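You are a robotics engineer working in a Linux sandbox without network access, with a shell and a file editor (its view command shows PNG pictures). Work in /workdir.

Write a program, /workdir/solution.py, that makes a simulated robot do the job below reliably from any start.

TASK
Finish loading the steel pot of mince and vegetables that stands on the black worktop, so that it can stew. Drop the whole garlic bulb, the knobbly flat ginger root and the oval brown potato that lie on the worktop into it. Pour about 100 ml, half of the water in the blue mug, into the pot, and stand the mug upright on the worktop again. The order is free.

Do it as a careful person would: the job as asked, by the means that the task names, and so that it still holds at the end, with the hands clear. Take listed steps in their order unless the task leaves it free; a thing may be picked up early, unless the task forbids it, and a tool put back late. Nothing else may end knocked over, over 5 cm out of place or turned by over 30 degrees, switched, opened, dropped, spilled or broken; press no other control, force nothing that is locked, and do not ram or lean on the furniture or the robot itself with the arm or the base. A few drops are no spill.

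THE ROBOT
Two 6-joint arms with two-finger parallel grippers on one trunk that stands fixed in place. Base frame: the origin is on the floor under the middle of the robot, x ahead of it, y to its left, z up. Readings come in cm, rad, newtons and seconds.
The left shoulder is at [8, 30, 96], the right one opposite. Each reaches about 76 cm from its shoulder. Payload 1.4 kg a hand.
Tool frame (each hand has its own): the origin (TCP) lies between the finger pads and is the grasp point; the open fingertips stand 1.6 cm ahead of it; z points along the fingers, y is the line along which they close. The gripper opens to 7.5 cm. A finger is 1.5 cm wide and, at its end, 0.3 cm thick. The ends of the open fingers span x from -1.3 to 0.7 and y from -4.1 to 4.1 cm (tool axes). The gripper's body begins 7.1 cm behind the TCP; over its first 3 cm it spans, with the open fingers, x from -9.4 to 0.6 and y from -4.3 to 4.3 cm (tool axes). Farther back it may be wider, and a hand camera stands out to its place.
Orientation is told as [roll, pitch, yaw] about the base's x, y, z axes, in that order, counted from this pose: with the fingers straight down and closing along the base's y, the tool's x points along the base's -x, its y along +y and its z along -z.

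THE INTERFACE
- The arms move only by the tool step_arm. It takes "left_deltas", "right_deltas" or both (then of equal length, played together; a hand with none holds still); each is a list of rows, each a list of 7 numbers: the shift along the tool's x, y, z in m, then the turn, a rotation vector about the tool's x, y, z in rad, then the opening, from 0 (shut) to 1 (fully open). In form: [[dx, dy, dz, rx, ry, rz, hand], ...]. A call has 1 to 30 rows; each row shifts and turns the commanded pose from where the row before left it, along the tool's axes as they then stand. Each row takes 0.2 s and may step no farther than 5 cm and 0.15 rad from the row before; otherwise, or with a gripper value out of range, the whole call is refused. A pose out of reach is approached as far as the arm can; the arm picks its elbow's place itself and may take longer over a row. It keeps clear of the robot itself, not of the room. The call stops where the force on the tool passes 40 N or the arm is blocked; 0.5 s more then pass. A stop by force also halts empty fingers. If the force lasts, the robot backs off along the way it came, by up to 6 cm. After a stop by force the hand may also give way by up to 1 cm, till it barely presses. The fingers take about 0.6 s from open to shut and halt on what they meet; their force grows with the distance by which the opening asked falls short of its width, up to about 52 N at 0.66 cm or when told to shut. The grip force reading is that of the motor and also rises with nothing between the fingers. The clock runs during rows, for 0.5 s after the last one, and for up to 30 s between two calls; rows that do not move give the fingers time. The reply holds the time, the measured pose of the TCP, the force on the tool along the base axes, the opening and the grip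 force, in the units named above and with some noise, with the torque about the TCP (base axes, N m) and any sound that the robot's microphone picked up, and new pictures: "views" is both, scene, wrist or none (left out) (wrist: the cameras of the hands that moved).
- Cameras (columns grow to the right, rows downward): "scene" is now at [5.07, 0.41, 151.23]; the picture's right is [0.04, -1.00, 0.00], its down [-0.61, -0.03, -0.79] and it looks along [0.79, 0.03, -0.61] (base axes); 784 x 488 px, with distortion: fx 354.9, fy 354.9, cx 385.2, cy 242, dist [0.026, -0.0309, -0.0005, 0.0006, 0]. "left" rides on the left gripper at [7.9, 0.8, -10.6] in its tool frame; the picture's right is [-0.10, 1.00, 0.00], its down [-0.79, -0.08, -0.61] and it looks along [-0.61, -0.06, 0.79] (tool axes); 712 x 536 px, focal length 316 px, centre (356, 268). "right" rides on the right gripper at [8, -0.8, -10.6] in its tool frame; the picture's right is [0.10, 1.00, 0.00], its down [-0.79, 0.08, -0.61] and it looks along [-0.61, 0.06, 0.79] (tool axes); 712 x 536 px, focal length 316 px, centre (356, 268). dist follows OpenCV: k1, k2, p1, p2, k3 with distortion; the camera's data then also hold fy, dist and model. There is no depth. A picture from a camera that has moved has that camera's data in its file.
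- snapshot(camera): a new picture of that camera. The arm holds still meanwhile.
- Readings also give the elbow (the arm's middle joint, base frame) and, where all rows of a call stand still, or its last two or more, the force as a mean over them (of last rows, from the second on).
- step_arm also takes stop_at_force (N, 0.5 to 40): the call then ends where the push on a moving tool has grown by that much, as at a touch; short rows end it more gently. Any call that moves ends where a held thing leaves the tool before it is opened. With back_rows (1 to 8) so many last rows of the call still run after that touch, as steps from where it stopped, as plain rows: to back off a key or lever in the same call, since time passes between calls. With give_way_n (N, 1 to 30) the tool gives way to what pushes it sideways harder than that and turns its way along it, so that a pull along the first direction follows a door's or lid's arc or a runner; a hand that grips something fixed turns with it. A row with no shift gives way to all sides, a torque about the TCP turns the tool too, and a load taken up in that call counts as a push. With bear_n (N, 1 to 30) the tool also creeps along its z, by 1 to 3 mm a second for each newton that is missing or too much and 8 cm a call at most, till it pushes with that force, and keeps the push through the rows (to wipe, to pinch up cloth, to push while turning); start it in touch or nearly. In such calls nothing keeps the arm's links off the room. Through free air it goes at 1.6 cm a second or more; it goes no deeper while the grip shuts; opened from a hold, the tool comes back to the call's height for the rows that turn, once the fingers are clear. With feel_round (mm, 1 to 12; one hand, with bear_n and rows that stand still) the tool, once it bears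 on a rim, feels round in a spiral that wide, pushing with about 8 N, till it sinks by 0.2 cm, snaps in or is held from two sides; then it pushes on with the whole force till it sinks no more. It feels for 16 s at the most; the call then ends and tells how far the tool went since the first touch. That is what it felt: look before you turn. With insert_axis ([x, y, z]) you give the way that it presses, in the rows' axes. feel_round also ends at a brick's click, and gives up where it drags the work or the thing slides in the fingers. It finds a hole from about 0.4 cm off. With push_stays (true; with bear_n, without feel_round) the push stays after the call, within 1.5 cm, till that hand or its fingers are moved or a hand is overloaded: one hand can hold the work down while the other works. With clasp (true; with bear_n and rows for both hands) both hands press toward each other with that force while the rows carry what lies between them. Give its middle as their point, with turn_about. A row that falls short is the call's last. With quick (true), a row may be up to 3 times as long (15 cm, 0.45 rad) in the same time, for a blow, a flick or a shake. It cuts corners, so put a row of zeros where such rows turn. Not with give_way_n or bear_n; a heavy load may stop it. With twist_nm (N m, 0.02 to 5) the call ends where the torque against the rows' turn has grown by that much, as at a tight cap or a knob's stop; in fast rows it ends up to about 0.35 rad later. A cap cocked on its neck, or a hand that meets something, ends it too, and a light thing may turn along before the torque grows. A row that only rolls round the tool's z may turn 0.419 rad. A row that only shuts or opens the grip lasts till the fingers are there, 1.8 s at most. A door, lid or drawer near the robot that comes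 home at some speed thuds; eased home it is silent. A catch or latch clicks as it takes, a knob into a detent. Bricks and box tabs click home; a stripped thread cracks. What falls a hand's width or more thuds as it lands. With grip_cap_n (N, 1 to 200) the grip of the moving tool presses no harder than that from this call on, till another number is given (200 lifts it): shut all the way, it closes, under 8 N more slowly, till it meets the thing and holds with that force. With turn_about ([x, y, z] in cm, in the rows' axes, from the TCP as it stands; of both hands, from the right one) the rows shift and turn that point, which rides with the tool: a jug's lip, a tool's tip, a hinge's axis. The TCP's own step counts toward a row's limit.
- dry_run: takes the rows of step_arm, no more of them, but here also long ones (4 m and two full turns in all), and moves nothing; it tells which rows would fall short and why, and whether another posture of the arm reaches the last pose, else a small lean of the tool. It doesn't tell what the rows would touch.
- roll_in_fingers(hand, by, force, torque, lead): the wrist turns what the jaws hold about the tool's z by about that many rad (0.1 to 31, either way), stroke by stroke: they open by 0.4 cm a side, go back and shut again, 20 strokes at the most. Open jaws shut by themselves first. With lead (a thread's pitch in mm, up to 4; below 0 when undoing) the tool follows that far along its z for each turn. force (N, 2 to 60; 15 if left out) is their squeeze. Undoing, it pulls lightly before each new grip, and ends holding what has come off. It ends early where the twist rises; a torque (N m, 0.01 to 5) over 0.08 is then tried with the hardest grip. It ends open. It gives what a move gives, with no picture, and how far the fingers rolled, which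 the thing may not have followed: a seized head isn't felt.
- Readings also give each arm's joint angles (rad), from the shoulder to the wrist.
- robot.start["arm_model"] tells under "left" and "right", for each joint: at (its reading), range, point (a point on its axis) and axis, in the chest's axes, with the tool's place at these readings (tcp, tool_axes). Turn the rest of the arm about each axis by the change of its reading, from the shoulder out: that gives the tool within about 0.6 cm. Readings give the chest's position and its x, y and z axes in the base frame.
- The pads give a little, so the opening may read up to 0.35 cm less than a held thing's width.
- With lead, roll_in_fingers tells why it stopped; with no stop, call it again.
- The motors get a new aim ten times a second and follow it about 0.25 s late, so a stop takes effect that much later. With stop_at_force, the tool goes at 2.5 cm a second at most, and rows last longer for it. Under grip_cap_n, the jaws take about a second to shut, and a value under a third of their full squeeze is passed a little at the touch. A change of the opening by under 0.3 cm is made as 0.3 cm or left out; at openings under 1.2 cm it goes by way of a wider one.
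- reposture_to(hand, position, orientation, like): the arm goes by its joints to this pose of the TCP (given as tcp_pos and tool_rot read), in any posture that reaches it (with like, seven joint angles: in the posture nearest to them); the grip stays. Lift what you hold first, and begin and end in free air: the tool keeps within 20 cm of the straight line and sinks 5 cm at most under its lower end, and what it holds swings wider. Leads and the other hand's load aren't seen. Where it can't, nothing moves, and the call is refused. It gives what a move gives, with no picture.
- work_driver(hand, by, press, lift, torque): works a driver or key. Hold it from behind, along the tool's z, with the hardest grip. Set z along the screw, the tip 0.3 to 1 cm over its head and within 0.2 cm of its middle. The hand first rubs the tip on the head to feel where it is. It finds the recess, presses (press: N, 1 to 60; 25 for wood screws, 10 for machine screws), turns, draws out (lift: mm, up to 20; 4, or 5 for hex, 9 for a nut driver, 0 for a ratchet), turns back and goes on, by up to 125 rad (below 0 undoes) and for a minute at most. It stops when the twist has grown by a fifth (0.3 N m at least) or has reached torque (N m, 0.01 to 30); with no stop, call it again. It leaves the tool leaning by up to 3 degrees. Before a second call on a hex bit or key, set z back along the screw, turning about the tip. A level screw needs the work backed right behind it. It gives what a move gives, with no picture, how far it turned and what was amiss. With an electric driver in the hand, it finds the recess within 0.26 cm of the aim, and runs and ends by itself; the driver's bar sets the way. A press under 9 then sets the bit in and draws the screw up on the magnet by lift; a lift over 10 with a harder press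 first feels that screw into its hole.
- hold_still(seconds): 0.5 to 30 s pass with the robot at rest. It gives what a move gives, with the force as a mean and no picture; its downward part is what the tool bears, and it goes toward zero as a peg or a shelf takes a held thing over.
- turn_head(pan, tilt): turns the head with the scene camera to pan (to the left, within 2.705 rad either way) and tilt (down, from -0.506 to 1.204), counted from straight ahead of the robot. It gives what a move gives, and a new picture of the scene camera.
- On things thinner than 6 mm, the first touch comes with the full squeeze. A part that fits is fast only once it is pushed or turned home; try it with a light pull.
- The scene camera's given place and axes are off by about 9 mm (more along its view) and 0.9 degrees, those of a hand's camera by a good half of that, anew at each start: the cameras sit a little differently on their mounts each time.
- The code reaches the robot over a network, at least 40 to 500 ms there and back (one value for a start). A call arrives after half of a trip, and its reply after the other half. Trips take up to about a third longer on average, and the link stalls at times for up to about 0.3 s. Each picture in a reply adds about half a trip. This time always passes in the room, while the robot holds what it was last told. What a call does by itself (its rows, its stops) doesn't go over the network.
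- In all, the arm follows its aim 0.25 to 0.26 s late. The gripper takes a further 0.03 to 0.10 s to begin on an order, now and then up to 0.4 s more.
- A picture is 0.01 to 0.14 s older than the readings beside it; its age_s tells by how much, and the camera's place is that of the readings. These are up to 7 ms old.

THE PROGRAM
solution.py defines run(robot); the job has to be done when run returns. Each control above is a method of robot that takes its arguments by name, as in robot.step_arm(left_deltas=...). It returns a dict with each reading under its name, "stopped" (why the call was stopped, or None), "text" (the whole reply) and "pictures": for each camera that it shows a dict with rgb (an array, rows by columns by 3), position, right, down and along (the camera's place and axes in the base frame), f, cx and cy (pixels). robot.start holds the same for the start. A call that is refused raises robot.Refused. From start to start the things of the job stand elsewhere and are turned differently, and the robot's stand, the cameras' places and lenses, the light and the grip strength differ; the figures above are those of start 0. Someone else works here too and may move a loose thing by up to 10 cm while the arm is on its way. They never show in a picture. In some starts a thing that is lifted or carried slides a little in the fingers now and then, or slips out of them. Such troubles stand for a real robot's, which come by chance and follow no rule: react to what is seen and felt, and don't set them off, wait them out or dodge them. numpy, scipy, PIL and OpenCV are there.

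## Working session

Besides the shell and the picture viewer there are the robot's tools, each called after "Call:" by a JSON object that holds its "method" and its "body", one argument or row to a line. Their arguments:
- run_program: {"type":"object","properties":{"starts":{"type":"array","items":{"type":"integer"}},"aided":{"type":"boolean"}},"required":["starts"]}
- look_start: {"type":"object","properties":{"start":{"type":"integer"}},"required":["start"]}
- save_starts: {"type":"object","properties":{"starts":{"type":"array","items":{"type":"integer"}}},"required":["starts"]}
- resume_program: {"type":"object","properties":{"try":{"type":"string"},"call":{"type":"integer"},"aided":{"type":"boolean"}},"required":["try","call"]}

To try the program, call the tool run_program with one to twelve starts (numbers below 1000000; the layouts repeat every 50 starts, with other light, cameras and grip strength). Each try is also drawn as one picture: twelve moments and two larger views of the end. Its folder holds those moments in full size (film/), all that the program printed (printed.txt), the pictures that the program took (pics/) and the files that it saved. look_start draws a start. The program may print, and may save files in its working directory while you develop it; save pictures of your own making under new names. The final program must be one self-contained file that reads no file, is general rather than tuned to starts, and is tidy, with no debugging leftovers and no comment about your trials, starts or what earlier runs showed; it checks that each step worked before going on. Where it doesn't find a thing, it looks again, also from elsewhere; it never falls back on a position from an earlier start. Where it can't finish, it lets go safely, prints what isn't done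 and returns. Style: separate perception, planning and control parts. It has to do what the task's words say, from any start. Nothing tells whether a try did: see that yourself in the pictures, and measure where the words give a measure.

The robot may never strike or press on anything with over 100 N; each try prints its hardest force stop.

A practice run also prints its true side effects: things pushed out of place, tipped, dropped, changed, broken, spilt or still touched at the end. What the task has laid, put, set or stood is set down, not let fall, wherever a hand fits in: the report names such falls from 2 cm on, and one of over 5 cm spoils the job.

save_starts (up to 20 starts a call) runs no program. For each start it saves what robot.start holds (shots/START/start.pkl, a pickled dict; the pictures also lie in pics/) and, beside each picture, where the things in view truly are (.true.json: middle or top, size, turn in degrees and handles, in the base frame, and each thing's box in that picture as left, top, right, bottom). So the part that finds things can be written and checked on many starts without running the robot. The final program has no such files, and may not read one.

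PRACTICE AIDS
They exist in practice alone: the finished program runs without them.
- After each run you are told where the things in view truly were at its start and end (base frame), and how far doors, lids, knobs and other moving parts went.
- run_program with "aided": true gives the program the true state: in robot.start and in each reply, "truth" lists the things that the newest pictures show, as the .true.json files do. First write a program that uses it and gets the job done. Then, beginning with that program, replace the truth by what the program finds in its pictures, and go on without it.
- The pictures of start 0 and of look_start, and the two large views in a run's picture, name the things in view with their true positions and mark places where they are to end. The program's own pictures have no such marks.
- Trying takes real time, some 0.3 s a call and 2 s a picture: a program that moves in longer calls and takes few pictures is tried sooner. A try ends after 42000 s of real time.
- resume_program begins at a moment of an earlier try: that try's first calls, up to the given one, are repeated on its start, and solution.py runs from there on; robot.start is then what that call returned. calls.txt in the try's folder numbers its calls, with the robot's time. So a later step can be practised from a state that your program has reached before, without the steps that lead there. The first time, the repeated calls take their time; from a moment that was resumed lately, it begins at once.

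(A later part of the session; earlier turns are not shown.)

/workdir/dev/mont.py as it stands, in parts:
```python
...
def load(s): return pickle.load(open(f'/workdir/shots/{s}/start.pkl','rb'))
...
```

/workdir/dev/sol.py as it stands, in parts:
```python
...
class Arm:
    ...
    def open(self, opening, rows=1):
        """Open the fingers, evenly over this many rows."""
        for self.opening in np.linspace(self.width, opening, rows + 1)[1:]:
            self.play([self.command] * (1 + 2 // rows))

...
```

Call:
{"method": "run_program", "body": {
  "starts": [0,6,4],
  "aided": true
}}

```text
start 0: the program ran to its end; ended at 505 s after 195 calls; force stops 0; side effects: none; picture: runs/008_start0/film.png
truly, at the start (base frame, cm): garlic bulb middle [50.9, 22.0, 94.6], turned -90.0 degrees; steel pot middle [63.9, 10.0, 97.3], turned -90.0 degrees; ginger root middle [52.9, -5.0, 93.4], turned 0.0 degrees; potato middle [51.4, -15.0, 94.6], turned 0.0 degrees; mug middle [64.9, -16.5, 96.7], turned -96.0 degrees; black worktop top [84.0, -51.0, 92.0], turned -90.0 degrees; wooden spoon middle [62.0, -38.0, 92.6], turned 0.0 degrees; front right burner knob middle [57.3, 38.0, 82.8], turned to 0.0 degrees (shut 0.0, open 170.0); garlic paste jar middle [64.0, -55.0, 97.1], turned -90.0 degrees; jar lid middle [64.0, -55.0, 102.0], turned -90.0 degrees; left pan cupboard door middle [52.9, -39.1, 51.6], turned to 0.0 degrees (shut 0.0, open 108.0); sunflower oil bottle middle [78.4, -23.0, 105.6], turned -120.0 degrees; onion bowl middle [81.4, -35.5, 95.7], turned -90.0 degrees
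truly, at the end (base frame, cm): garlic bulb middle [53.8, 11.4, 95.3], turned -3.0 degrees; steel pot middle [63.9, 9.9, 97.3], turned -90.0 degrees; ginger root middle [63.8, 15.8, 96.5], turned -16.0 degrees; potato middle [60.4, 8.0, 96.6], turned 35.0 degrees; mug middle [61.9, -16.9, 96.7], turned -126.0 degrees; black worktop top [84.0, -51.0, 92.0], turned -90.0 degrees; jar lid middle [64.0, -55.0, 102.0], turned -90.0 degrees; wooden spoon middle [62.0, -38.0, 92.6], turned 0.0 degrees; garlic paste jar middle [64.0, -55.0, 97.1], turned -90.0 degrees; front right burner knob middle [57.3, 38.0, 82.8], turned to 0.0 degrees (shut 0.0, open 170.0); back right burner knob middle [57.3, 45.5, 82.8], turned to 0.0 degrees (shut 0.0, open 170.0)
truly, parts that move: front right burner knob turns from 0 (shut) to 170 (open) degrees: 0 at the start, 0 to 0 on the way, 0 at the end; left pan cupboard door turns from 0 (shut) to 108 (open) degrees: 0 at the start, 0 to 0 on the way, 0 at the end; back right burner knob turns from 0 (shut) to 170 (open) degrees: 0 at the start, 0 to 0 on the way, 0 at the end; top drawer slides from 0 (shut) to 475 (open) mm: 0 at the start, 0 to 0 on the way, 0 at the end; second drawer slides from 0 (shut) to 475 (open) mm: 0 at the start, 0 to 0 on the way, 0 at the end
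Looking again: the garlic bulb is 1.9 cm from where it was.
Looking again: the garlic bulb is not to be seen.
Looking again: the garlic bulb is not to be seen.
Looking again: the garlic bulb is not to be seen.
Looking again: the garlic bulb is not to be seen.
Looking again: the garlic bulb is not to be seen.
Looking again: the garlic bulb is not to be seen.
Looking again: the right arm was stopped: stopped in row 1 (right hand): the arm was blocked; the commanded pose is now the measured one.
Looking again: the right arm was stopped: stopped in row 2 (right hand): the arm was blocked; the commanded pose is now the measured one.
Not done: the garlic bulb is not seen in the pot.

start 6: the program ran to its end; ended at 449 s after 189 calls; force stops 0; side effects: none; picture: runs/008_start6/film.png
truly, at the start (base frame, cm): garlic bulb middle [43.0, 29.1, 94.6], turned -90.0 degrees; steel pot middle [56.0, 17.1, 97.3], turned -90.0 degrees; ginger root middle [45.0, 2.1, 93.4], turned 0.0 degrees; potato middle [49.6, -6.7, 94.6], turned 180.0 degrees; mug middle [49.9, -19.4, 96.7], turned 65.0 degrees; black worktop top [74.0, -41.0, 92.0], turned -90.0 degrees; front right burner knob middle [47.3, 48.0, 82.8], turned to 0.0 degrees (shut 0.0, open 170.0); wooden spoon middle [54.1, -30.9, 92.6], turned 0.0 degrees; garlic paste jar middle [54.0, -45.0, 97.1], turned -90.0 degrees; back right burner knob middle [47.3, 55.5, 82.8], turned to 0.0 degrees (shut 0.0, open 170.0); jar lid middle [54.0, -45.0, 102.0], turned -90.0 degrees; top drawer middle [62.7, 13.0, 78.9], slid to 0.0 (shut 0.0, open 47.5); left pan cupboard door middle [42.9, -29.1, 51.6], turned to 0.0 degrees (shut 0.0, open 108.0); onion bowl middle [73.5, -28.4, 95.7], turned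 -90.0 degrees; second drawer middle [62.7, 13.0, 64.3], slid to 0.0 (shut 0.0, open 47.5); medium burner cap middle [64.2, 58.1, 91.9], turned -90.0 degrees
truly, at the end (base frame, cm): garlic bulb middle [60.4, 12.7, 97.2], turned -97.0 degrees; steel pot middle [56.0, 17.1, 97.3], turned -90.0 degrees; ginger root middle [58.9, 19.6, 96.8], turned -57.0 degrees; potato middle [47.8, 16.3, 96.0], turned 162.0 degrees; mug middle [49.3, -19.8, 96.7], turned 63.0 degrees; black worktop top [74.0, -41.0, 92.0], turned -90.0 degrees; jar lid middle [54.0, -45.0, 102.0], turned -90.0 degrees; garlic paste jar middle [54.0, -45.0, 97.1], turned -90.0 degrees; front right burner knob middle [47.3, 48.0, 82.8], turned to 0.0 degrees (shut 0.0, open 170.0); wooden spoon middle [54.1, -30.9, 92.6], turned 0.0 degrees; back right burner knob middle [47.3, 55.5, 82.8], turned to 0.0 degrees (shut 0.0, open 170.0); spice plate middle [52.0, -72.9, 93.3], turned -90.0 degrees
truly, parts that move: front right burner knob turns from 0 (shut) to 170 (open) degrees: 0 at the start, 0 to 0 on the way, 0 at the end; back right burner knob turns from 0 (shut) to 170 (open) degrees: 0 at the start, 0 to 0 on the way, 0 at the end; top drawer slides from 0 (shut) to 475 (open) mm: 0 at the start, 0 to 0 on the way, 0 at the end; left pan cupboard door turns from 0 (shut) to 108 (open) degrees: 0 at the start, 0 to 0 on the way, 0 at the end; second drawer slides from 0 (shut) to 475 (open) mm: 0 at the start, 0 to 0 on the way, 0 at the end
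Looking again: the left arm was stopped: stopped in row 6 (left hand): the held thing left the tool; the commanded pose is now the measured one.
Looking again: the mug does not show in the fingers as it should.
Looking again: the pot is not to be seen.
Done: the three foods are in the pot, and about 99 ml of water.

start 4: the program ran to its end; ended at 356 s after 145 calls; force stops 0; side effects: none; picture: runs/008_start4/film.png
truly, at the start (base frame, cm): garlic bulb middle [43.0, 22.0, 94.6], turned -90.0 degrees; steel pot middle [56.0, 10.0, 97.3], turned -90.0 degrees; ginger root middle [45.0, -5.0, 93.4], turned 0.0 degrees; potato middle [42.0, -21.2, 94.6], turned 18.0 degrees; mug middle [55.3, -25.2, 96.7], turned 166.0 degrees; black worktop top [74.0, -51.0, 92.0], turned -90.0 degrees; front right burner knob middle [47.3, 38.0, 82.8], turned to 0.0 degrees (shut 0.0, open 170.0); wooden spoon middle [54.1, -38.0, 92.6], turned 0.0 degrees; garlic paste jar middle [54.0, -55.0, 97.1], turned -90.0 degrees; jar lid middle [54.0, -55.0, 102.0], turned -90.0 degrees; medium burner cap middle [64.2, 48.1, 91.9], turned -90.0 degrees; left pan cupboard door middle [42.9, -39.1, 51.6], turned to 0.0 degrees (shut 0.0, open 108.0); top drawer middle [62.7, 3.0, 78.9], slid to 0.0 (shut 0.0, open 47.5); onion bowl middle [73.5, -35.5, 95.7], turned -90.0 degrees
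truly, at the end (base frame, cm): garlic bulb middle [46.0, 12.0, 96.5], turned -76.0 degrees; steel pot middle [56.0, 10.0, 97.3], turned -90.0 degrees; ginger root middle [56.7, 14.8, 96.9], turned -17.0 degrees; potato middle [54.2, 7.8, 97.1], turned 44.0 degrees; mug middle [55.1, -24.6, 96.7], turned 163.0 degrees; black worktop top [74.0, -51.0, 92.0], turned -90.0 degrees; jar lid middle [54.0, -55.0, 102.0], turned -90.0 degrees; garlic paste jar middle [54.0, -55.0, 97.1], turned -90.0 degrees; wooden spoon middle [54.1, -38.0, 92.6], turned 0.0 degrees; front right burner knob middle [47.3, 38.0, 82.8], turned to 0.0 degrees (shut 0.0, open 170.0); back right burner knob middle [47.3, 45.5, 82.8], turned to 0.0 degrees (shut 0.0, open 170.0); medium burner cap middle [64.2, 48.1, 91.9], turned -90.0 degrees; oven temperature knob middle [47.3, 66.8, 82.8], turned to 0.0 degrees (shut 0.0, open 270.0)
truly, parts that move: front right burner knob turns from 0 (shut) to 170 (open) degrees: 0 at the start, 0 to 0 on the way, 0 at the end; left pan cupboard door turns from 0 (shut) to 108 (open) degrees: 0 at the start, 0 to 0 on the way, 0 at the end; top drawer slides from 0 (shut) to 475 (open) mm: 0 at the start, 0 to 0 on the way, 0 at the end; back right burner knob turns from 0 (shut) to 170 (open) degrees: 0 at the start, 0 to 0 on the way, 0 at the end; oven temperature knob turns from 0 (shut) to 270 (open) degrees: 0 at the start, 0 to 0 on the way, 0 at the end; second drawer slides from 0 (shut) to 475 (open) mm: 0 at the start, 0 to 0 on the way, 0 at the end
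Looking again: the garlic bulb is not to be seen.
Looking again: the garlic bulb is not to be seen.
Looking again: the garlic bulb is not to be seen.
Looking again: the garlic bulb is not to be seen.
Looking again: the garlic bulb is not to be seen.
Looking again: the garlic bulb is not to be seen.
Looking again: the garlic bulb is not to be seen.
Looking again: the right arm was stopped: stopped in row 2 (right hand): the arm was blocked; the commanded pose is now the measured one.
Not done: the garlic bulb is not seen in the pot.
```

```bash
cd /workdir; for s in 0 6 4; do echo == $s; grep -v '  go\|learn' runs/008_start$s/dbg.txt | cut -c1-230 | awk '!(/survey/ && p==$3$4$5$6$7$8$9$10$11$12$13) {print} /survey/ {p=$3$4$5$6$7$8$9$10$11$12$13}' | grep -v 'patch garlic bulb 0.0\|not to be seen' ; done
```

```text
== 0
[4|10s] mount True [  7.04  -0.69 -10.36]
[9|24s] mount True [  7.56   0.61 -11.1 ]
[11|30s] survey {'pot': (62.6, 10.0, 90), 'mug': (63.7, -14.0, -96), 'oil bo': (75.4, -21.0, 0), 'potato': (50.4, -14.4, 0), 'ginger': (51.9, -4.6, 0), 'garlic': (49.5, 21.6, 0)} in pot {}
[19|49s] reached potato right q [ 20.8  35.   67.   59.   -6.8 -19.2] cost 0.02 pitch 20.0
[20|52s] shut 6.34 30.7
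[23|59s]   pot moved? False [-0.35 -0.35] 0.3
[27|67s] opened at [-3.73 -2.48  8.78] w 7.5
[29|75s] patch potato 42.875
[29|75s] survey {'pot': (62.5, 10.0, 90), 'mug': (63.6, -14.0, -96), 'oil bo': (75.4, -21.0, 0), 'ginger': (51.8, -4.7, 0), 'garlic': (49.5, 21.6, 0)} in pot {'potato': (59.6, 8.4)}
[30|79s] survey {'pot': (62.6, 10.0, 90), 'mug': (63.6, -14.0, -93), 'oil bo': (75.4, -21.0, 0), 'ginger': (51.8, -4.6, 0), 'garlic': (49.5, 21.6, 0)} in pot {'potato': (59.6, 8.4)}
[38|100s] reached ginger root left q [-45.1  47.5  50.8  50.4  26.4  36.3] cost 0.99 pitch 40.0
[39|103s] shut 2.13 29.2
[42|111s]   pot moved? False [0. 0.] 0.34
[44|117s] opened at [-2.43  6.37  6.96] w 5.09
[46|124s] patch ginger root 31.5625
[46|124s] survey {'pot': (62.5, 10.0, 90), 'mug': (63.6, -13.9, -96), 'oil bo': (75.4, -20.4, 0), 'garlic': (49.4, 21.6, 0)} in pot {'potato': (59.6, 8.4), 'ginger': (63.6, 15.4)}
[47|127s] survey {'pot': (62.3, 10.0, 90), 'mug': (63.4, -13.9, -96), 'oil bo': (74.9, -20.5, 0), 'garlic': (49.3, 21.6, 0)} in pot {'potato': (59.6, 8.4), 'ginger': (63.6, 15.4)}
[49|136s] MISHAP the garlic bulb is 1.9 cm from where it was
[51|143s] survey {'pot': (62.3, 10.0, 90), 'mug': (63.4, -14.0, -96), 'oil bo': (74.9, -20.5, 0), 'garlic': (49.3, 21.5, 0)} in pot {'potato': (59.6, 8.4), 'ginger': (63.6, 15.4)}
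[60|165s] reached garlic bulb left q [ -3.6  17.  103.   20.9 -24.8 -27.5] cost 0.6 pitch 45.0
[61|168s] shut 5.38 30.8
[64|176s]   pot moved? False [0. 0.] 0.37
[66|181s] opened at [-4.77  5.36  9.2 ] w 7.49
[72|198s] survey {'pot': (62.3, 10.0, 90), 'mug': (63.4, -13.9, -96), 'oil bo': (74.9, -20.5, 0)} in pot {'potato': (59.6, 8.4), 'ginger': (63.6, 15.4)}
[77|211s] survey {'pot': (62.5, 10.0, 90), 'mug': (63.6, -14.0, -96), 'oil bo': (75.4, -21.0, 0)} in pot {'potato': (59.6, 8.4), 'ginger': (63.6, 15.4)}
[82|224s] survey {'pot': (62.4, 10.0, 90), 'mug': (63.5, -14.0, -96), 'oil bo': (74.9, -20.5, 0)} in pot {'potato': (59.6, 8.4), 'ginger': (63.6, 15.4)}
[87|237s] survey {'pot': (62.5, 10.1, 93), 'mug': (63.6, -13.9, -96), 'oil bo': (74.9, -20.5, 0)} in pot {'potato': (59.6, 8.4), 'ginger': (63.6, 15.4)}
[92|249s] survey {'pot': (62.4, 10.1, 90), 'mug': (63.5, -13.9, -96), 'oil bo': (74.9, -20.5, 0)} in pot {'potato': (59.6, 8.4), 'ginger': (63.6, 15.4)}
[97|262s] survey {'pot': (62.5, 9.9, 93), 'mug': (63.6, -14.0, -96), 'oil bo': (75.4, -21.0, 0)} in pot {'potato': (59.6, 8.4), 'ginger': (63.6, 15.4)}
[98|264s] survey {'pot': (62.4, 10.0, 93), 'mug': (63.5, -14.0, -96), 'oil bo': (74.9, -21.0, 0)} in pot {'potato': (59.6, 8.4), 'ginger': (63.6, 15.4)}
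[101|274s] water 206 depth 3.54
[111|295s] reached mug right q [12.  45.3 50.8 33.9  2.3  2. ] cost 1.09 pitch 50.0
[112|297s] shut 1.26 51.8
[113|298s] held: moved [-0.11  0.4  -0.24] [ 0.7  1.3 -0.8] depth 3.07 w 1.26 tilt 1.3 centre [ 63.89 -15.77  96.86] truth {'centre': [65.1, -16.6, 96.8], 'tilt': 2}
[114|301s]   pot moved? False [-0.35  0.  ] 0.34
[119|310s] held: moved [ 0.01 -0.05  0.04] [ 0.2 -0.4 -0.3] depth 3.14 w 1.25 tilt 0.6 centre [ 62.68 -15.96  98.93] truth {'centre': [64.0, -16.8, 98.6], 'tilt': 3}
[122|322s]   pot moved? False [ 0.   -0.35] 0.3
[123|324s] STOPPED stopped in row 1 (right hand): the arm was blocked; the commanded pose is now the measured one
[123|324s] MISHAP the right arm was stopped: stopped in row 1 (right hand): the arm was blocked; the commanded pose is now the measured one
[126|334s] held: moved [ 0.    0.   -0.02] [-0.1 -0.2  0.1] depth 3.12 w 1.23 tilt 1.2 centre [ 63.21 -15.67  98.16] truth {'centre': [64.5, -16.5, 98.1], 'tilt': 2}
[136|350s] opened at [  2.55 -27.13   7.09] w 3.62
[139|360s] survey {'pot': (62.4, 10.0, 90), 'mug': (63.6, -14.2, -105), 'oil bo': (74.9, -21.0, 0)} in pot {'potato': (59.6, 8.4), 'ginger': (63.6, 15.4)}
[141|369s] water 205 depth 3.58
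[153|392s] reached mug right q [11.7 39.6 62.2 23.5  2.8  1.6] cost 1.53 pitch 55.0
[154|394s] shut 1.36 51.8
[155|395s] held: moved [ 0.09  0.19 -0.09] [ 0.3  1.5 -0.5] depth 2.56 w 1.36 tilt 1.1 centre [ 63.21 -15.8   96.89] truth {'centre': [64.8, -16.8, 96.8], 'tilt': 1}
[156|398s]   pot moved? False [-0.35  0.  ] 0.34
[161|407s] held: moved [ 0.14 -0.18 -0.31] [ -0.5 -12.4   0.6] depth 2.66 w 0.85 tilt 12.0 centre [ 62.98 -15.9   98.33] truth {'centre': [64.4, -16.6, 98.0], 'tilt': 10}
[164|418s]   pot moved? False [ 0.   -0.35] 0.36
[165|420s] held: moved [ 0.02 -0.04  0.06] [ 0.1 -0.8 -0.1] depth 2.75 w 0.85 tilt 39.2 centre [ 61.09   0.03 107.4 ] truth {'centre': [62.9, -0.5, 107.4], 'tilt': 39}
[166|424s] tipped to 38.7 is 39.4 lip [-2.48 -2.88 17.4 ] dir 152.1 lip angle -116.3 q [ 36.2  41.3  47.7  20.6 -22.4  24.5]
[169|434s] tipped to 58.3 is 54.4 lip [-2.48 -2.88 17.4 ] dir 152.1 lip angle -116.3 q [ 39.7  58.7  30.5  14.8 -30.2  42.5]
[170|435s] held: moved [ 0.07 -0.09  0.09] [-0.4 -0.5  0.3] depth 2.84 w 0.85 tilt 54.3 centre [ 65.18   3.62 104.07] truth {'centre': [67.3, 2.8, 103.9], 'tilt': 55}
[171|443s] tipped to 62.4 is 58.0 lip [-2.48 -2.88 17.4 ] dir 152.1 lip angle -116.3 q [ 40.5  56.6  37.7   7.5 -31.7  46.9]
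[173|446s] STOPPED stopped in row 2 (right hand): the arm was blocked; the commanded pose is now the measured one
[173|446s] MISHAP the right arm was stopped: stopped in row 2 (right hand): the arm was blocked; the commanded pose is now the measured one
[174|450s] tipped to 38.7 is 38.9 lip [-2.48 -2.88 17.4 ] dir 152.1 lip angle -116.3 q [ 37.2  43.5  47.8  20.1 -22.6  25.4]
[175|452s] waited 1.0 tilt [np.float64(38.9)] 39
[178|462s] held: moved [-0.03  0.02 -0.08] [ 0.4  0.5 -0.3] depth 2.77 w 0.83 tilt 1.2 centre [ 60.61 -15.95  98.4 ] truth {'centre': [62.0, -17.0, 98.4], 'tilt': 4}
[188|479s] opened at [ -0.38 -27.37   7.62] w 3.65
[191|488s] survey {'pot': (62.3, 10.0, 93), 'mug': (61.3, -14.6, -126), 'oil bo': (74.9, -20.5, 0)} in pot {'potato': (59.6, 8.4), 'ginger': (63.6, 15.4)}
[194|498s] water 117 depth 5.86
== 6
[4|9s] mount True [  7.85  -1.32 -10.54]
[9|22s] mount True [  7.92   0.61 -11.24]
[11|28s] survey {'pot': (55.9, 17.2, 90), 'mug': (49.0, -20.8, 66), 'oil bo': (68.9, -14.2, 0), 'potato': (49.3, -6.5, 179), 'ginger': (44.7, 2.2, 0), 'garlic': (42.4, 28.9, 0)} in pot {}
[22|50s] reached potato left q [-46.4  48.2  51.   49.3  34.6  50.5] cost 0.7 pitch 45.2
[23|52s] shut 6.49 26.4
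[26|59s]   pot moved? False [-0.35  0.  ] 0.25
[28|65s] opened at [-4.69  0.11  6.13] w 7.48
[30|71s] patch potato 14.75
[31|74s] survey {'pot': (56.0, 17.2, 90), 'mug': (49.0, -20.8, 66), 'oil bo': (68.9, -14.2, 0), 'ginger': (44.7, 2.2, 0), 'garlic': (42.5, 28.9, 0)} in pot {'potato': (50.3, 16.3)}
[38|91s] reached ginger root left q [-44.1  22.5  88.3  42.   22.9  37.4] cost 0.79 pitch 35.0
[39|94s] shut 2.13 26.4
[41|100s] STOPPED stopped in row 6 (left hand): the held thing left the tool; the commanded pose is now the measured one
[41|100s] MISHAP the left arm was stopped: stopped in row 6 (left hand): the held thing left the tool; the commanded pose is now the measured one
[45|104s] opened at [-13.67 -18.91  11.32] w 5.1
[48|114s] patch ginger root 0.0
[48|114s] survey {'pot': (56.0, 17.2, 90), 'mug': (49.1, -20.8, 66), 'oil bo': (68.9, -14.2, 0), 'ginger': (46.1, -1.1, -4), 'garlic': (42.5, 28.8, 0)} in pot {'potato': (50.3, 16.3)}
[58|134s] reached ginger root left q [-42.7  38.   62.5  59.6  15.   35.4] cost 0.58 pitch 25.0
[59|137s] shut 2.18 27.1
[62|144s]   pot moved? False [-0.35 -0.35] 0.33
[65|151s] opened at [0.41 5.9  6.2 ] w 5.08
[67|158s] patch ginger root 32.25
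[77|182s] reached garlic bulb left q [  7.8   4.6 114.1  31.7 -28.3 -40.1] cost 0.73 pitch 40.0
[78|185s] shut 5.39 28.7
[81|193s]   pot moved? False [-0.35  0.  ] 0.66
[83|201s] opened at [ 2.42 -5.34  5.69] w 7.5
[85|208s] patch garlic bulb 21.0
[85|208s] survey {'pot': (55.9, 17.2, 90), 'mug': (49.0, -20.8, 66), 'oil bo': (68.9, -14.2, 0)} in pot {'potato': (50.3, 16.3), 'ginger': (58.6, 19.3), 'garlic': (59.2, 12.5)}
[86|211s] survey {'pot': (56.0, 17.2, 90), 'mug': (49.1, -20.8, 66), 'oil bo': (68.9, -14.2, 0)} in pot {'potato': (50.3, 16.3), 'ginger': (58.6, 19.3), 'garlic': (59.2, 12.5)}
[88|217s] water 206 depth 3.54
[94|230s] reached mug right q [15.7 14.1 89.2 41.9 -0.5 -0.4] cost 0.41 pitch 35.0
[95|232s] shut 0.66 50.8
[96|233s] held: moved [-0.12 -0.02 -0.09] [ 1.3 -0.7 -0.9] depth 2.99 w 0.66 tilt 1.1 centre [ 49.76 -19.21  96.49] truth {'centre': [49.9, -19.5, 96.8], 'tilt': 1}
[97|235s]   pot moved? False [-0.35  0.  ] 0.65
[101|242s] held: moved [-0.   -0.   -0.01] [-0.1  0.   0.1] depth 2.99 w 0.66 tilt 0.3 centre [ 49.59 -19.42  98.82] truth {'centre': [49.6, -19.7, 98.8], 'tilt': 0}
[104|253s]   pot moved? False [-0.35 -0.35] 0.31
[105|255s] held: moved [-0.05  0.08 -0.12] [ 0.3 -3.7 -0.2] depth 2.91 w 0.64 tilt 41.9 centre [ 51.72  22.42 107.35] truth {'centre': [52.0, 22.1, 107.4], 'tilt': 41}
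[106|258s] tipped to 38.3 is 39.1 lip [-6.64 -1.38 14.7 ] dir 246.7 lip angle 161.3 q [ 48.4  53.1  24.7  35.1   2.4 -21.5]
[110|269s] tipped to 58.3 is 52.1 lip [-6.64 -1.38 14.7 ] dir 246.7 lip angle 161.3 q [ 46.7  40.   68.   -6.9   5.5 -27.6]
[111|270s] held: NOT SEEN
[111|270s] MISHAP the mug does not show in the fingers as it should
[112|273s] tipped to 38.3 is 33.8 lip [-6.64 -1.38 14.7 ] dir 246.7 lip angle 161.3 q [ 48.1  55.1  28.2  35.2   2.5 -21.6]
[113|275s] waited 1.0 tilt [np.float64(33.8)] 34
[116|287s] held: moved [ 0.06 -0.03 -0.74] [ 0.3 -1.2 -0.2] depth 2.17 w 0.55 tilt 3.8 centre [ 50.05 -19.29  96.31] truth {'centre': [50.4, -19.5, 96.9], 'tilt': 3}
[126|302s] opened at [ -8.25 -35.02   8.06] w 3.54
[137|328s] survey {'mug': (49.0, -20.9, 66), 'oil bo': (68.9, -14.2, 0), 'pot': (56.0, 17.0, 90)} in pot {'potato': (50.3, 16.3), 'ginger': (58.6, 19.3), 'garlic': (59.2, 12.5)}
[139|334s] water 180 depth 4.22
[145|347s] reached mug right q [15.3 13.7 88.6 42.7 -0.3 -0.4] cost 0.41 pitch 35.0
[146|348s] shut 0.66 50.2
[147|349s] held: moved [-0.18  0.02 -0.04] [ 0.9 -0.6 -0.6] depth 2.78 w 0.66 tilt 1.0 centre [ 49.71 -19.29  96.58] truth {'centre': [49.8, -19.5, 96.8], 'tilt': 1}
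[148|351s]   pot moved? False [-0.35  0.  ] 0.67
[152|358s] held: moved [-0.    0.    0.01] [ 0.1 -0.1 -0. ] depth 2.79 w 0.66 tilt 0.4 centre [ 49.42 -19.43  98.81] truth {'centre': [49.4, -19.5, 98.9], 'tilt': 1}
[155|369s]   pot moved? False [-0.35  0.  ] 0.31
[156|370s] held: moved [-0.03  0.06 -0.06] [ 0.3 -3.2 -0.2] depth 2.75 w 0.62 tilt 45.5 centre [ 52.25  21.54 108.89] truth {'centre': [52.3, 21.4, 109.0], 'tilt': 45}
[157|373s] tipped to 43.3 is 44.7 lip [-5.12 -2.37 15.83] dir 255.6 lip angle 171.4 q [ 44.7  47.9  32.2  29.2   9.3 -27.6]
[159|380s] tipped to 58.3 is 56.5 lip [-5.12 -2.37 15.83] dir 255.6 lip angle 171.4 q [ 42.7  38.8  61.5  -1.5  13.6 -34.9]
[160|381s] held: moved [ 0.01  0.   -0.  ] [ 0.2 -0.  -0.1] depth 2.73 w 0.62 tilt 56.1 centre [ 52.55  22.2  108.32] truth {'centre': [52.5, 22.3, 108.6], 'tilt': 55}
[161|386s] tipped to 62.4 is 60.5 lip [-5.12 -2.37 15.83] dir 255.6 lip angle 171.4 q [ 42.3  37.5  66.4  -9.1  14.4 -37.1]
[164|392s] waited 3.0 tilt [np.float64(62.4)] 62
[165|395s] tipped to 43.3 is 45.2 lip [-5.12 -2.37 15.83] dir 255.6 lip angle 171.4 q [ 44.2  47.8  32.5  28.4  10.  -27.8]
[166|397s] waited 1.0 tilt [np.float64(45.2)] 45
[169|407s] held: moved [ 0.01 -0.02 -0.04] [-0.3  0.6  0.2] depth 2.70 w 0.62 tilt 0.8 centre [ 49.89 -19.44  99.81] truth {'centre': [50.1, -19.6, 100.4], 'tilt': 1}
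[177|420s] opened at [ -8.   -34.75   8.05] w 3.61
[183|435s] survey {'mug': (48.4, -21.2, 66), 'oil bo': (68.9, -14.2, 0), 'pot': (55.9, 17.0, 90)} in pot {'potato': (50.3, 16.3), 'ginger': (58.6, 19.3), 'garlic': (59.2, 12.5)}
[186|442s] water None depth None
[188|445s] water 108 depth 6.1
== 4
[4|9s] mount True [  7.92  -0.49 -10.64]
[9|22s] mount True [  7.77   0.3  -10.28]
[11|27s] survey {'pot': (56.4, 10.7, 90), 'mug': (57.3, -25.0, 165), 'oil bo': (69.3, -21.1, 0), 'potato': (42.2, -20.5, 18), 'ginger': (45.1, -4.3, 0), 'garlic': (42.9, 22.6, 0)} in pot {}
[16|39s] reached potato right q [ 13.9   9.9 102.   48.1   1.6   4.3] cost 0.0 pitch 20.0
[17|42s] shut 6.37 27.2
[20|48s]   pot moved? False [-0.35  0.  ] 0.46
[22|54s] opened at [-2.95 -3.53  6.81] w 7.48
[24|61s] patch potato 51.3125
[25|64s] survey {'pot': (56.4, 10.7, -90), 'mug': (57.2, -25.0, 165), 'oil bo': (69.3, -21.1, 0), 'ginger': (45.1, -4.4, 0), 'garlic': (42.9, 22.5, 0)} in pot {'potato': (55.3, 7.8)}
[31|80s] reached ginger root left q [-51.1  36.6  66.5  52.5  26.2  44.3] cost 0.82 pitch 35.0
[32|83s] shut 2.13 26.7
[35|90s]   pot moved? False [-0.35  0.  ] 0.45
[38|97s] opened at [-2.78  5.51  6.3 ] w 5.1
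[43|110s] patch ginger root 29.8125
[43|110s] survey {'mug': (57.3, -25.0, 165), 'oil bo': (69.3, -21.1, 0), 'pot': (56.4, 10.6, 90), 'garlic': (42.9, 22.5, 0)} in pot {'potato': (55.3, 7.8), 'ginger': (57.3, 15.0)}
[47|120s] survey {'mug': (57.2, -25.0, 165), 'oil bo': (69.3, -21.1, 0), 'pot': (56.4, 10.7, 90), 'garlic': (42.9, 22.5, 0)} in pot {'potato': (55.3, 7.8), 'ginger': (57.3, 15.0)}
[56|142s] reached garlic bulb left q [ -6.1   3.  116.8  25.2 -20.9 -27.3] cost 0.73 pitch 40.0
[57|144s] shut 5.38 26.4
[60|151s]   pot moved? False [-0.35  0.  ] 0.57
[62|156s] opened at [-7.84  2.95  7.82] w 7.48
[68|172s] survey {'mug': (57.3, -25.0, 165), 'oil bo': (69.3, -21.1, 0), 'pot': (56.7, 10.6, 90)} in pot {'potato': (55.3, 7.8), 'ginger': (57.3, 15.0)}
[73|183s] survey {'pot': (56.3, 10.7, 90), 'mug': (57.2, -25.0, 165), 'oil bo': (69.3, -21.1, 0)} in pot {'potato': (55.3, 7.8), 'ginger': (57.3, 15.0)}
[78|194s] survey {'pot': (56.4, 10.7, -90), 'mug': (57.3, -25.0, 165), 'oil bo': (69.3, -21.1, 0)} in pot {'potato': (55.3, 7.8), 'ginger': (57.3, 15.0)}
[83|205s] survey {'mug': (57.3, -25.0, 165), 'oil bo': (69.3, -21.1, 0), 'pot': (56.5, 10.6, 90)} in pot {'potato': (55.3, 7.8), 'ginger': (57.3, 15.0)}
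[88|217s] survey {'pot': (56.4, 10.7, 90), 'mug': (57.3, -25.0, 165), 'oil bo': (69.3, -21.1, 0)} in pot {'potato': (55.3, 7.8), 'ginger': (57.3, 15.0)}
[92|226s] patch garlic bulb 1.0
[93|229s] patch garlic bulb 1.0
[93|229s] survey {'mug': (57.3, -25.1, 165), 'oil bo': (69.3, -21.1, 0), 'pot': (56.4, 10.6, 90)} in pot {'potato': (55.3, 7.8), 'ginger': (57.3, 15.0)}
[98|240s] survey {'pot': (56.5, 10.7, 90), 'mug': (57.4, -25.1, 165), 'oil bo': (69.3, -21.1, 0)} in pot {'potato': (55.3, 7.8), 'ginger': (57.3, 15.0)}
[99|242s] survey {'pot': (56.4, 10.7, 90), 'mug': (57.3, -25.1, 165), 'oil bo': (69.3, -21.1, 0)} in pot {'potato': (55.3, 7.8), 'ginger': (57.3, 15.0)}
[101|248s] water 206 depth 3.54
[107|262s] reached mug right q [ 9.6 26.  75.2 38.5 -1.6 -1.6] cost 0.6 pitch 40.0
[108|264s] shut 0.8 54.6
[109|265s] held: moved [ 0.1   0.16 -0.14] [ 0.2 -0.4 -0.2] depth 2.80 w 0.80 tilt 0.3 centre [ 55.35 -24.55  96.48] truth {'centre': [55.2, -25.1, 96.8], 'tilt': 0}
[110|267s]   pot moved? False [-0.35  0.  ] 0.68
[112|271s] held: moved [-0.01  0.02 -0.09] [-0.7 -0.2  0.6] depth 2.77 w 0.78 tilt 1.0 centre [ 54.92 -24.43  98.79] truth {'centre': [54.7, -25.0, 98.8], 'tilt': 1}
[115|283s]   pot moved? False [-0.35  0.  ] 0.46
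[116|284s] held: moved [0.03 0.01 0.03] [ 0.  -0.7 -0. ] depth 2.82 w 0.78 tilt 38.5 centre [ 53.18  14.84 105.35] truth {'centre': [52.8, 14.4, 105.5], 'tilt': 38}
[117|287s] tipped to 38.3 is 38.6 lip [-2.56 -1.18 14.88] dir 263.9 lip angle 81.6 q [ 41.   47.4  34.8  31.8   5.1 -32.2]
[118|294s] tipped to 58.3 is 57.1 lip [-2.56 -1.18 14.88] dir 263.9 lip angle 81.6 q [ 37.6  33.9  71.6  -5.5  12.5 -44.9]
[119|295s] held: moved [-0.01 -0.04 -0.01] [ 1.3 -0.1 -1. ] depth 2.72 w 0.78 tilt 55.5 centre [ 52.97  15.49 105.4 ] truth {'centre': [52.5, 15.3, 105.7], 'tilt': 57}
[120|300s] tipped to 62.4 is 61.2 lip [-2.56 -1.18 14.88] dir 263.9 lip angle 81.6 q [ 36.6  32.3  77.1 -13.9  14.6 -48.9]
[121|302s] STOPPED stopped in row 2 (right hand): the arm was blocked; the commanded pose is now the measured one
[121|302s] MISHAP the right arm was stopped: stopped in row 2 (right hand): the arm was blocked; the commanded pose is now the measured one
[122|306s] tipped to 38.3 is 37.8 lip [-2.56 -1.18 14.88] dir 263.9 lip angle 81.6 q [ 40.3  46.2  39.6  29.3   6.7 -33.7]
[123|307s] waited 1.0 tilt [np.float64(37.8)] 39
[126|318s] held: moved [-0.01  0.04 -0.02] [-1.3  0.7  1. ] depth 2.79 w 0.78 tilt 2.3 centre [ 55.09 -24.44  98.57] truth {'centre': [55.0, -24.6, 99.2], 'tilt': 2}
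[135|330s] opened at [  0.29 -32.08   7.71] w 3.58
[141|345s] survey {'mug': (57.1, -24.5, 162), 'oil bo': (69.3, -21.1, 0), 'pot': (56.4, 10.6, 90)} in pot {'potato': (55.3, 7.8), 'ginger': (57.3, 15.0)}
[144|352s] water 112 depth 5.98
```

```bash
cd /workdir; awk -F'[][|]' '$2>=112 && $2<=126 || $2>=156 && $2<=176' runs/008_start0/dbg.txt | grep '  go\|STOP' | cut -c1-200; echo; awk -F'[][|]' '$2>=112 && $2<=123' runs/008_start4/dbg.txt | grep '  go\|STOP'| cut -c1-200; echo;  awk -F'[][|]' '$2>=100 && $2<=116' runs/008_start6/dbg.txt | grep '  go\|STOP\|learn'| cut -c1-200; python3 - <<'E'
import pickle,numpy as np
for s,ids in((0,(121,123,172,173)),(4,(120,121))):
    start,calls=pickle.load(open(f'runs/008_start{s}/calls.pkl','rb'))
    for i in ids:
        n,k,r=calls[i-1]
        print(s,i,len(k['right_deltas']),np.round(k['right_deltas'][0],4),{x:r[x] for x in r if x in('right_tcp_pos','right_force','right_wrist_torque','right_joint angles')})
print(r['text'])
E
```

```text
[115|305s]   go r [ 64.3 -17.2  99.9] err [-0.22 -0.05 -1.59] dq [-0.   1.1  0.3  0.7  0.  -0.1] lead [-0.  -0.2  0.9  0.5  0.1  0.2] w 1.25
[116|306s]   go r [ 64.3 -17.2 100.8] err [-0.23 -0.06 -0.65] dq [-0.1  0.3  0.2  0.7  0.2 -0.1] lead [-0.  -1.   0.7  0.   0.1  0.3] w 1.25
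[117|307s]   go r [ 64.4 -17.2 101.1] err [-0.19 -0.03 -0.41] dq [-0.1  0.1  0.2  0.5  0.2 -0.1] lead [ 0.  -1.2  0.6 -0.5 -0.   0.3] w 1.25
[118|309s]   go r [ 64.5 -17.2 101.4] err [-0.03  0.02 -0.11] dq [-0.   0.   0.1 -0.   0.2  0.2] lead [ 0.1 -1.3  0.5 -0.8 -0.1  0.4] w 1.25
[121|320s]   go r [ 65.4   3.2 112.9] err [-0.02 -0.02  1.77] dq [ 0.1 -0.7 -0.6 -1.1 -0.2  0.3] lead [ 0.1 -1.3  0.5 -0.8 -0.1  0.4] w 1.23
[123|324s] STOPPED stopped in row 1 (right hand): the arm was blocked; the commanded pose is now the measured one
[125|333s]   go r [ 65.1 -16.8 100.7] err [-0.16  0.13 -0.71] dq [ 0.3  0.6 -0.1  0.6 -0.3  0.5] lead [0. 0. 0. 0. 0. 0.] w 1.23
[157|402s]   go r [ 64.1 -17.3 100.8] err [-0.22 -0.01 -1.06] dq [0.  0.4 0.9 0.  0.  0.2] lead [-0.3 -1.2 -0.1 -0.   0.7 -0.4] w 0.85
[158|403s]   go r [ 64.  -17.3 100.9] err [-0.33 -0.05 -0.96] dq [0.  0.3 0.6 0.7 0.  0. ] lead [-0.3 -1.4 -0.7 -0.   0.7 -0.5] w 0.85
[159|404s]   go r [ 64.1 -17.3 101.2] err [-0.29 -0.01 -0.71] dq [ 0.1  0.2  0.3  0.7 -0.1  0. ] lead [-0.3 -1.7 -1.1 -0.5  0.7 -0.5] w 0.85
[160|406s]   go r [ 64.3 -17.3 101.7] err [-0.09  0.01 -0.16] dq [-0.   0.   0.1  0.2  0.1 -0.1] lead [-0.4 -1.8 -1.4 -1.   0.7 -0.5] w 0.85
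[163|417s]   go r [ 61.    0.3 111.6] err [-0.76 -0.44  1.68] dq [ -0.2 -32.2  62.3 -32.4   1.   -1. ] lead [-0.4 -1.8 -1.4 -1.   0.7 -0.5] w 0.85
[166|424s]   go r [ 61.4   0.8 110.9] err [-0.2   0.18  1.21] dq [ -0.1 -31.6  63.2 -34.6   1.1  -0.7] lead [-0.4 -1.8 -1.4 -1.   0.7 -0.5] w 0.85
[167|426s]   go r [ 61.    1.9 108.4] err [-0.56  1.35 -1.29] dq [  0.9 -31.3  67.1 -37.3   1.7  -0.1] lead [-0.3  5.7 -5.7  5.7 -0.  -0. ] w 0.85
[168|427s]   go r [ 61.1   1.8 108.4] err [-0.52  1.25 -1.26] dq [  0.8 -31.5  67.6 -37.8   1.6  -0.1] lead [-0.9  5.7 -5.7  5.7 -1.2  0.1] w 0.85
[169|434s]   go r [ 64.8   4.7 107.8] err [ 0.97  1.04 -6.4 ] dq [-0.1  7.2 -5.2  6.1  1.1 -1.4] lead [-0.9  5.7 -5.7  5.7 -1.2  0.1] w 0.85
[171|443s]   go r [ 64.5   5.1 107.4] err [ 0.91  1.25 -7.16] dq [ 0.   6.8 -3.8  6.7  1.2 -1.6] lead [-0.9  5.7 -5.7  5.7 -1.2  0.1] w 0.83
[172|444s]   go r [ 64.4   3.2 112.6] err [ 0.77 -0.68 -1.99] dq [-0.5  2.3 -1.1  0.9 -1.8  0.5] lead [-1.   1.  -3.1  1.1 -2.1  1.1] w 0.83
[173|446s] STOPPED stopped in row 2 (right hand): the arm was blocked; the commanded pose is now the measured one
[174|450s]   go r [ 61.4   2.  108.6] err [-0.06  1.54 -0.83] dq [  0.8 -30.1  64.5 -36.    1.6   0. ] lead [0. 0. 0. 0. 0. 0.] w 0.83

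[114|282s]   go r [ 53.   15.8 110.3] err [ 0.04 -0.13  0.6 ] dq [ 0.  -1.   1.2 -1.2 -0.5  0. ] lead [-0.   0.1  0.3 -0.3  0.1 -0. ] w 0.78
[117|287s]   go r [ 53.2  16.  110. ] err [0.2  0.04 0.38] dq [ 0.   0.3 -1.  -0.  -0.4  0.3] lead [-0.   0.1  0.3 -0.3  0.1 -0. ] w 0.78
[118|294s]   go r [ 53.2  14.8 110.1] err [ 0.34  0.15 -1.59] dq [-0.   1.4 -0.1  0.2 -0.1  0.2] lead [-0.   0.1  0.3 -0.3  0.1 -0. ] w 0.78
[120|300s]   go r [ 53.   14.3 110.8] err [ 0.3   0.11 -1.27] dq [-0.   1.1 -0.1  0.4 -0.2  0.4] lead [-0.   0.1  0.3 -0.3  0.1 -0. ] w 0.78
[121|302s] STOPPED stopped in row 2 (right hand): the arm was blocked; the commanded pose is now the measured one
[122|306s]   go r [ 53.2  15.8 108.8] err [ 0.27 -0.12 -0.94] dq [-0.2  0.2  1.2 -0.6 -0.3 -0.3] lead [0. 0. 0. 0. 0. 0.] w 0.78

[100|241s]   go r [ 47.7 -17.8 101.6] err [ 0.05 -0.07 -0.39] dq [-0.2  0.6 -0.1  0.2  0.3  0.2] lead [ 0.2 -0.6 -0.1  0.1  0.  -0.3] w 0.66
[101|242s]   learn r rot [-0.1 -0.6  0.1] sd [0.3 0.4 0.4] off [ 0.6  0.3  0.1 -0.1 -1.9  3. ] base [-0.09  0.38 -0.07]
[103|252s]   go r [ 48.2  21.7 110.2] err [-0.53 -0.29  1.51] dq [ 0.2 -2.8  2.8 -1.5 -0.  -0.1] lead [ 0.2 -0.6 -0.1  0.1  0.  -0.3] w 0.64
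[105|255s]   learn r rot [-1.2  0.2 -0.1] sd [0.3 0.3 0.4] off [ 0.   0.5  0.4  0.2 -1.7  3.6] base [-0.14  0.61 -0.08]
[106|258s]   go r [ 48.1  21.8 109.7] err [-0.56 -0.14  0.93] dq [ 0.3 -4.5  7.1 -3.4 -0.   0. ] lead [ 0.2 -0.6 -0.1  0.1  0.  -0.3] w 0.64
[107|259s]   go r [ 48.3  21.7 108. ] err [-0.37 -0.18 -0.8 ] dq [ 0.1 -5.  11.1 -5.2  0.2  0.1] lead [-0.   2.6 -5.1  2.4  0.  -0.4] w 0.64
[108|260s]   go r [ 48.4  21.6 105.4] err [-0.28 -0.3  -3.32] dq [-0.  -3.9 12.6 -4.7  0.1 -0.2] lead [-0.1  5.7 -5.7  5.7 -0.1 -0.4] w 0.64
[110|269s]   go r [ 49.   21.7 105.9] err [ 0.69  0.71 -4.57] dq [-0.   5.1 -4.1  5.8  0.1 -0.1] lead [-0.1  5.7 -5.7  5.7 -0.1 -0.4] w 0.64
[111|270s]   learn r rot [-0.3  0.2  0.3] sd [0.5 0.3 0.4] off [ 0.1  0.6  0.5  0.3 -1.7  3.6] base [-0.14  0.59 -0.07]
[112|273s]   go r [ 48.5  21.6 104.8] err [-0.22 -0.29 -3.96] dq [-0.  -2.8 11.2 -3.6  0.1 -0.1] lead [-0.1  5.7 -5.7  5.7 -0.1 -0.4] w 0.59
[115|286s]   go r [ 48.5 -17.7 100.3] err [ 0.43 -0.03 -1.82] dq [-0.1  5.4 -4.8  4.2 -0.2 -0. ] lead [-0.1  5.7 -5.7  5.7 -0.1 -0.4] w 0.55
[116|287s]   learn r rot [0.3 0.3 0. ] sd [0.3 0.3 0.4] off [-0.   0.7  0.5  0.4 -1.4  3.6] base [-0.15  0.65 -0.08]
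0 121 8 [ 0.0018  0.0053  0.0044  0.0043 -0.0069  0.0065  0.    ] {'right_tcp_pos': [66.19, 2.53, 114.75], 'right_force': [9.1, 5.7, -0.6], 'right_wrist_torque': [-0.15, 0.07, 0.02], 'right_joint angles': [0.565, 0.838, 0.0, 0.649, 0.218, 1.74, -0.492]}
0 123 1 [0. 0. 0. 0. 0. 0. 0.] {'right_tcp_pos': [65.75, 2.29, 110.22], 'right_force': [1.9, 1.1, -3.6], 'right_wrist_torque': [-0.09, -0.06, -0.14], 'right_joint angles': [0.565, 0.86, 0.0, 0.663, 0.321, 1.737, -0.489]}
0 172 3 [-0.0124 -0.0222 -0.0054  0.0409 -0.0252  0.0257  0.    ] {'right_tcp_pos': [65.1, 2.15, 114.81], 'right_force': [15.6, 13.7, 0.0], 'right_wrist_torque': [0.0, 0.16, 0.05], 'right_joint angles': [0.686, 0.902, 0.0, 0.686, -0.007, 2.21, -0.838]}
0 173 2 [-0.0134 -0.0076 -0.0043 -0.0033 -0.0339  0.0228  0.    ] {'right_tcp_pos': [64.77, 2.35, 113.0], 'right_force': [0.3, 0.4, -1.8], 'right_wrist_torque': [0.03, 0.08, -0.01], 'right_joint angles': [0.688, 0.897, 0.0, 0.703, 0.066, 2.197, -0.822]}
4 120 20 [ 0.0102 -0.0126  0.004   0.0196  0.0185  0.0034  0.    ] {'right_tcp_pos': [51.92, 14.11, 113.08], 'right_force': [5.5, 6.0, -2.2], 'right_wrist_torque': [-0.17, 0.05, -0.05], 'right_joint angles': [0.651, 0.538, 0.0, 1.34, -0.265, 1.321, 0.833]}
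4 121 2 [-0.0051  0.0076 -0.002  -0.0144 -0.0085  0.0002  0.    ] {'right_tcp_pos': [51.42, 13.82, 110.22], 'right_force': [0.8, 0.7, -2.5], 'right_wrist_torque': [0.09, -0.05, -0.03], 'right_joint angles': [0.653, 0.538, 0.0, 1.363, -0.185, 1.325, 0.824]}
clock: 301.7
left_tcp_pos: [26.53, 41.47, 110.78]
left_tool_rot: [-0.037, -0.579, 0.548]
left_force: [-0.9, -0.3, -0.6]
left_wrist_torque: [-0.03, 0.01, -0.02]
left_width: 7.48
left_finger_force: 0.0
left_joint angles: [-0.531, -0.377, 0.0, 1.658, 1.281, 1.545, 0.014]
left_elbow: [-0.68, 26.1, 120.52]
right_tcp_pos: [51.42, 13.82, 110.22]
right_tool_rot: [1.388, -0.704, -0.55]
right_force: [0.8, 0.7, -2.5]
right_wrist_torque: [0.09, -0.05, -0.03]
right_width: 0.78
right_finger_force: 55.5
right_joint angles: [0.653, 0.538, 0.0, 1.363, -0.185, 1.325, 0.824]
right_elbow: [18.28, -20.62, 118.7]
right joints allow a turn about the tool's z of: [1.222, -2.793]
chest position: [-0.01, 0.0, 96.01]
chest axes: [[1.0, 0.0, -0.0001], [0.0, 1.0, -0.0001], [0.0001, 0.0001, 1.0]]
head pan, tilt: [-0.052, 0.848]
stops so far: 1
stopped in row 2 (right hand): the arm was blocked; the commanded pose is now the measured one
```

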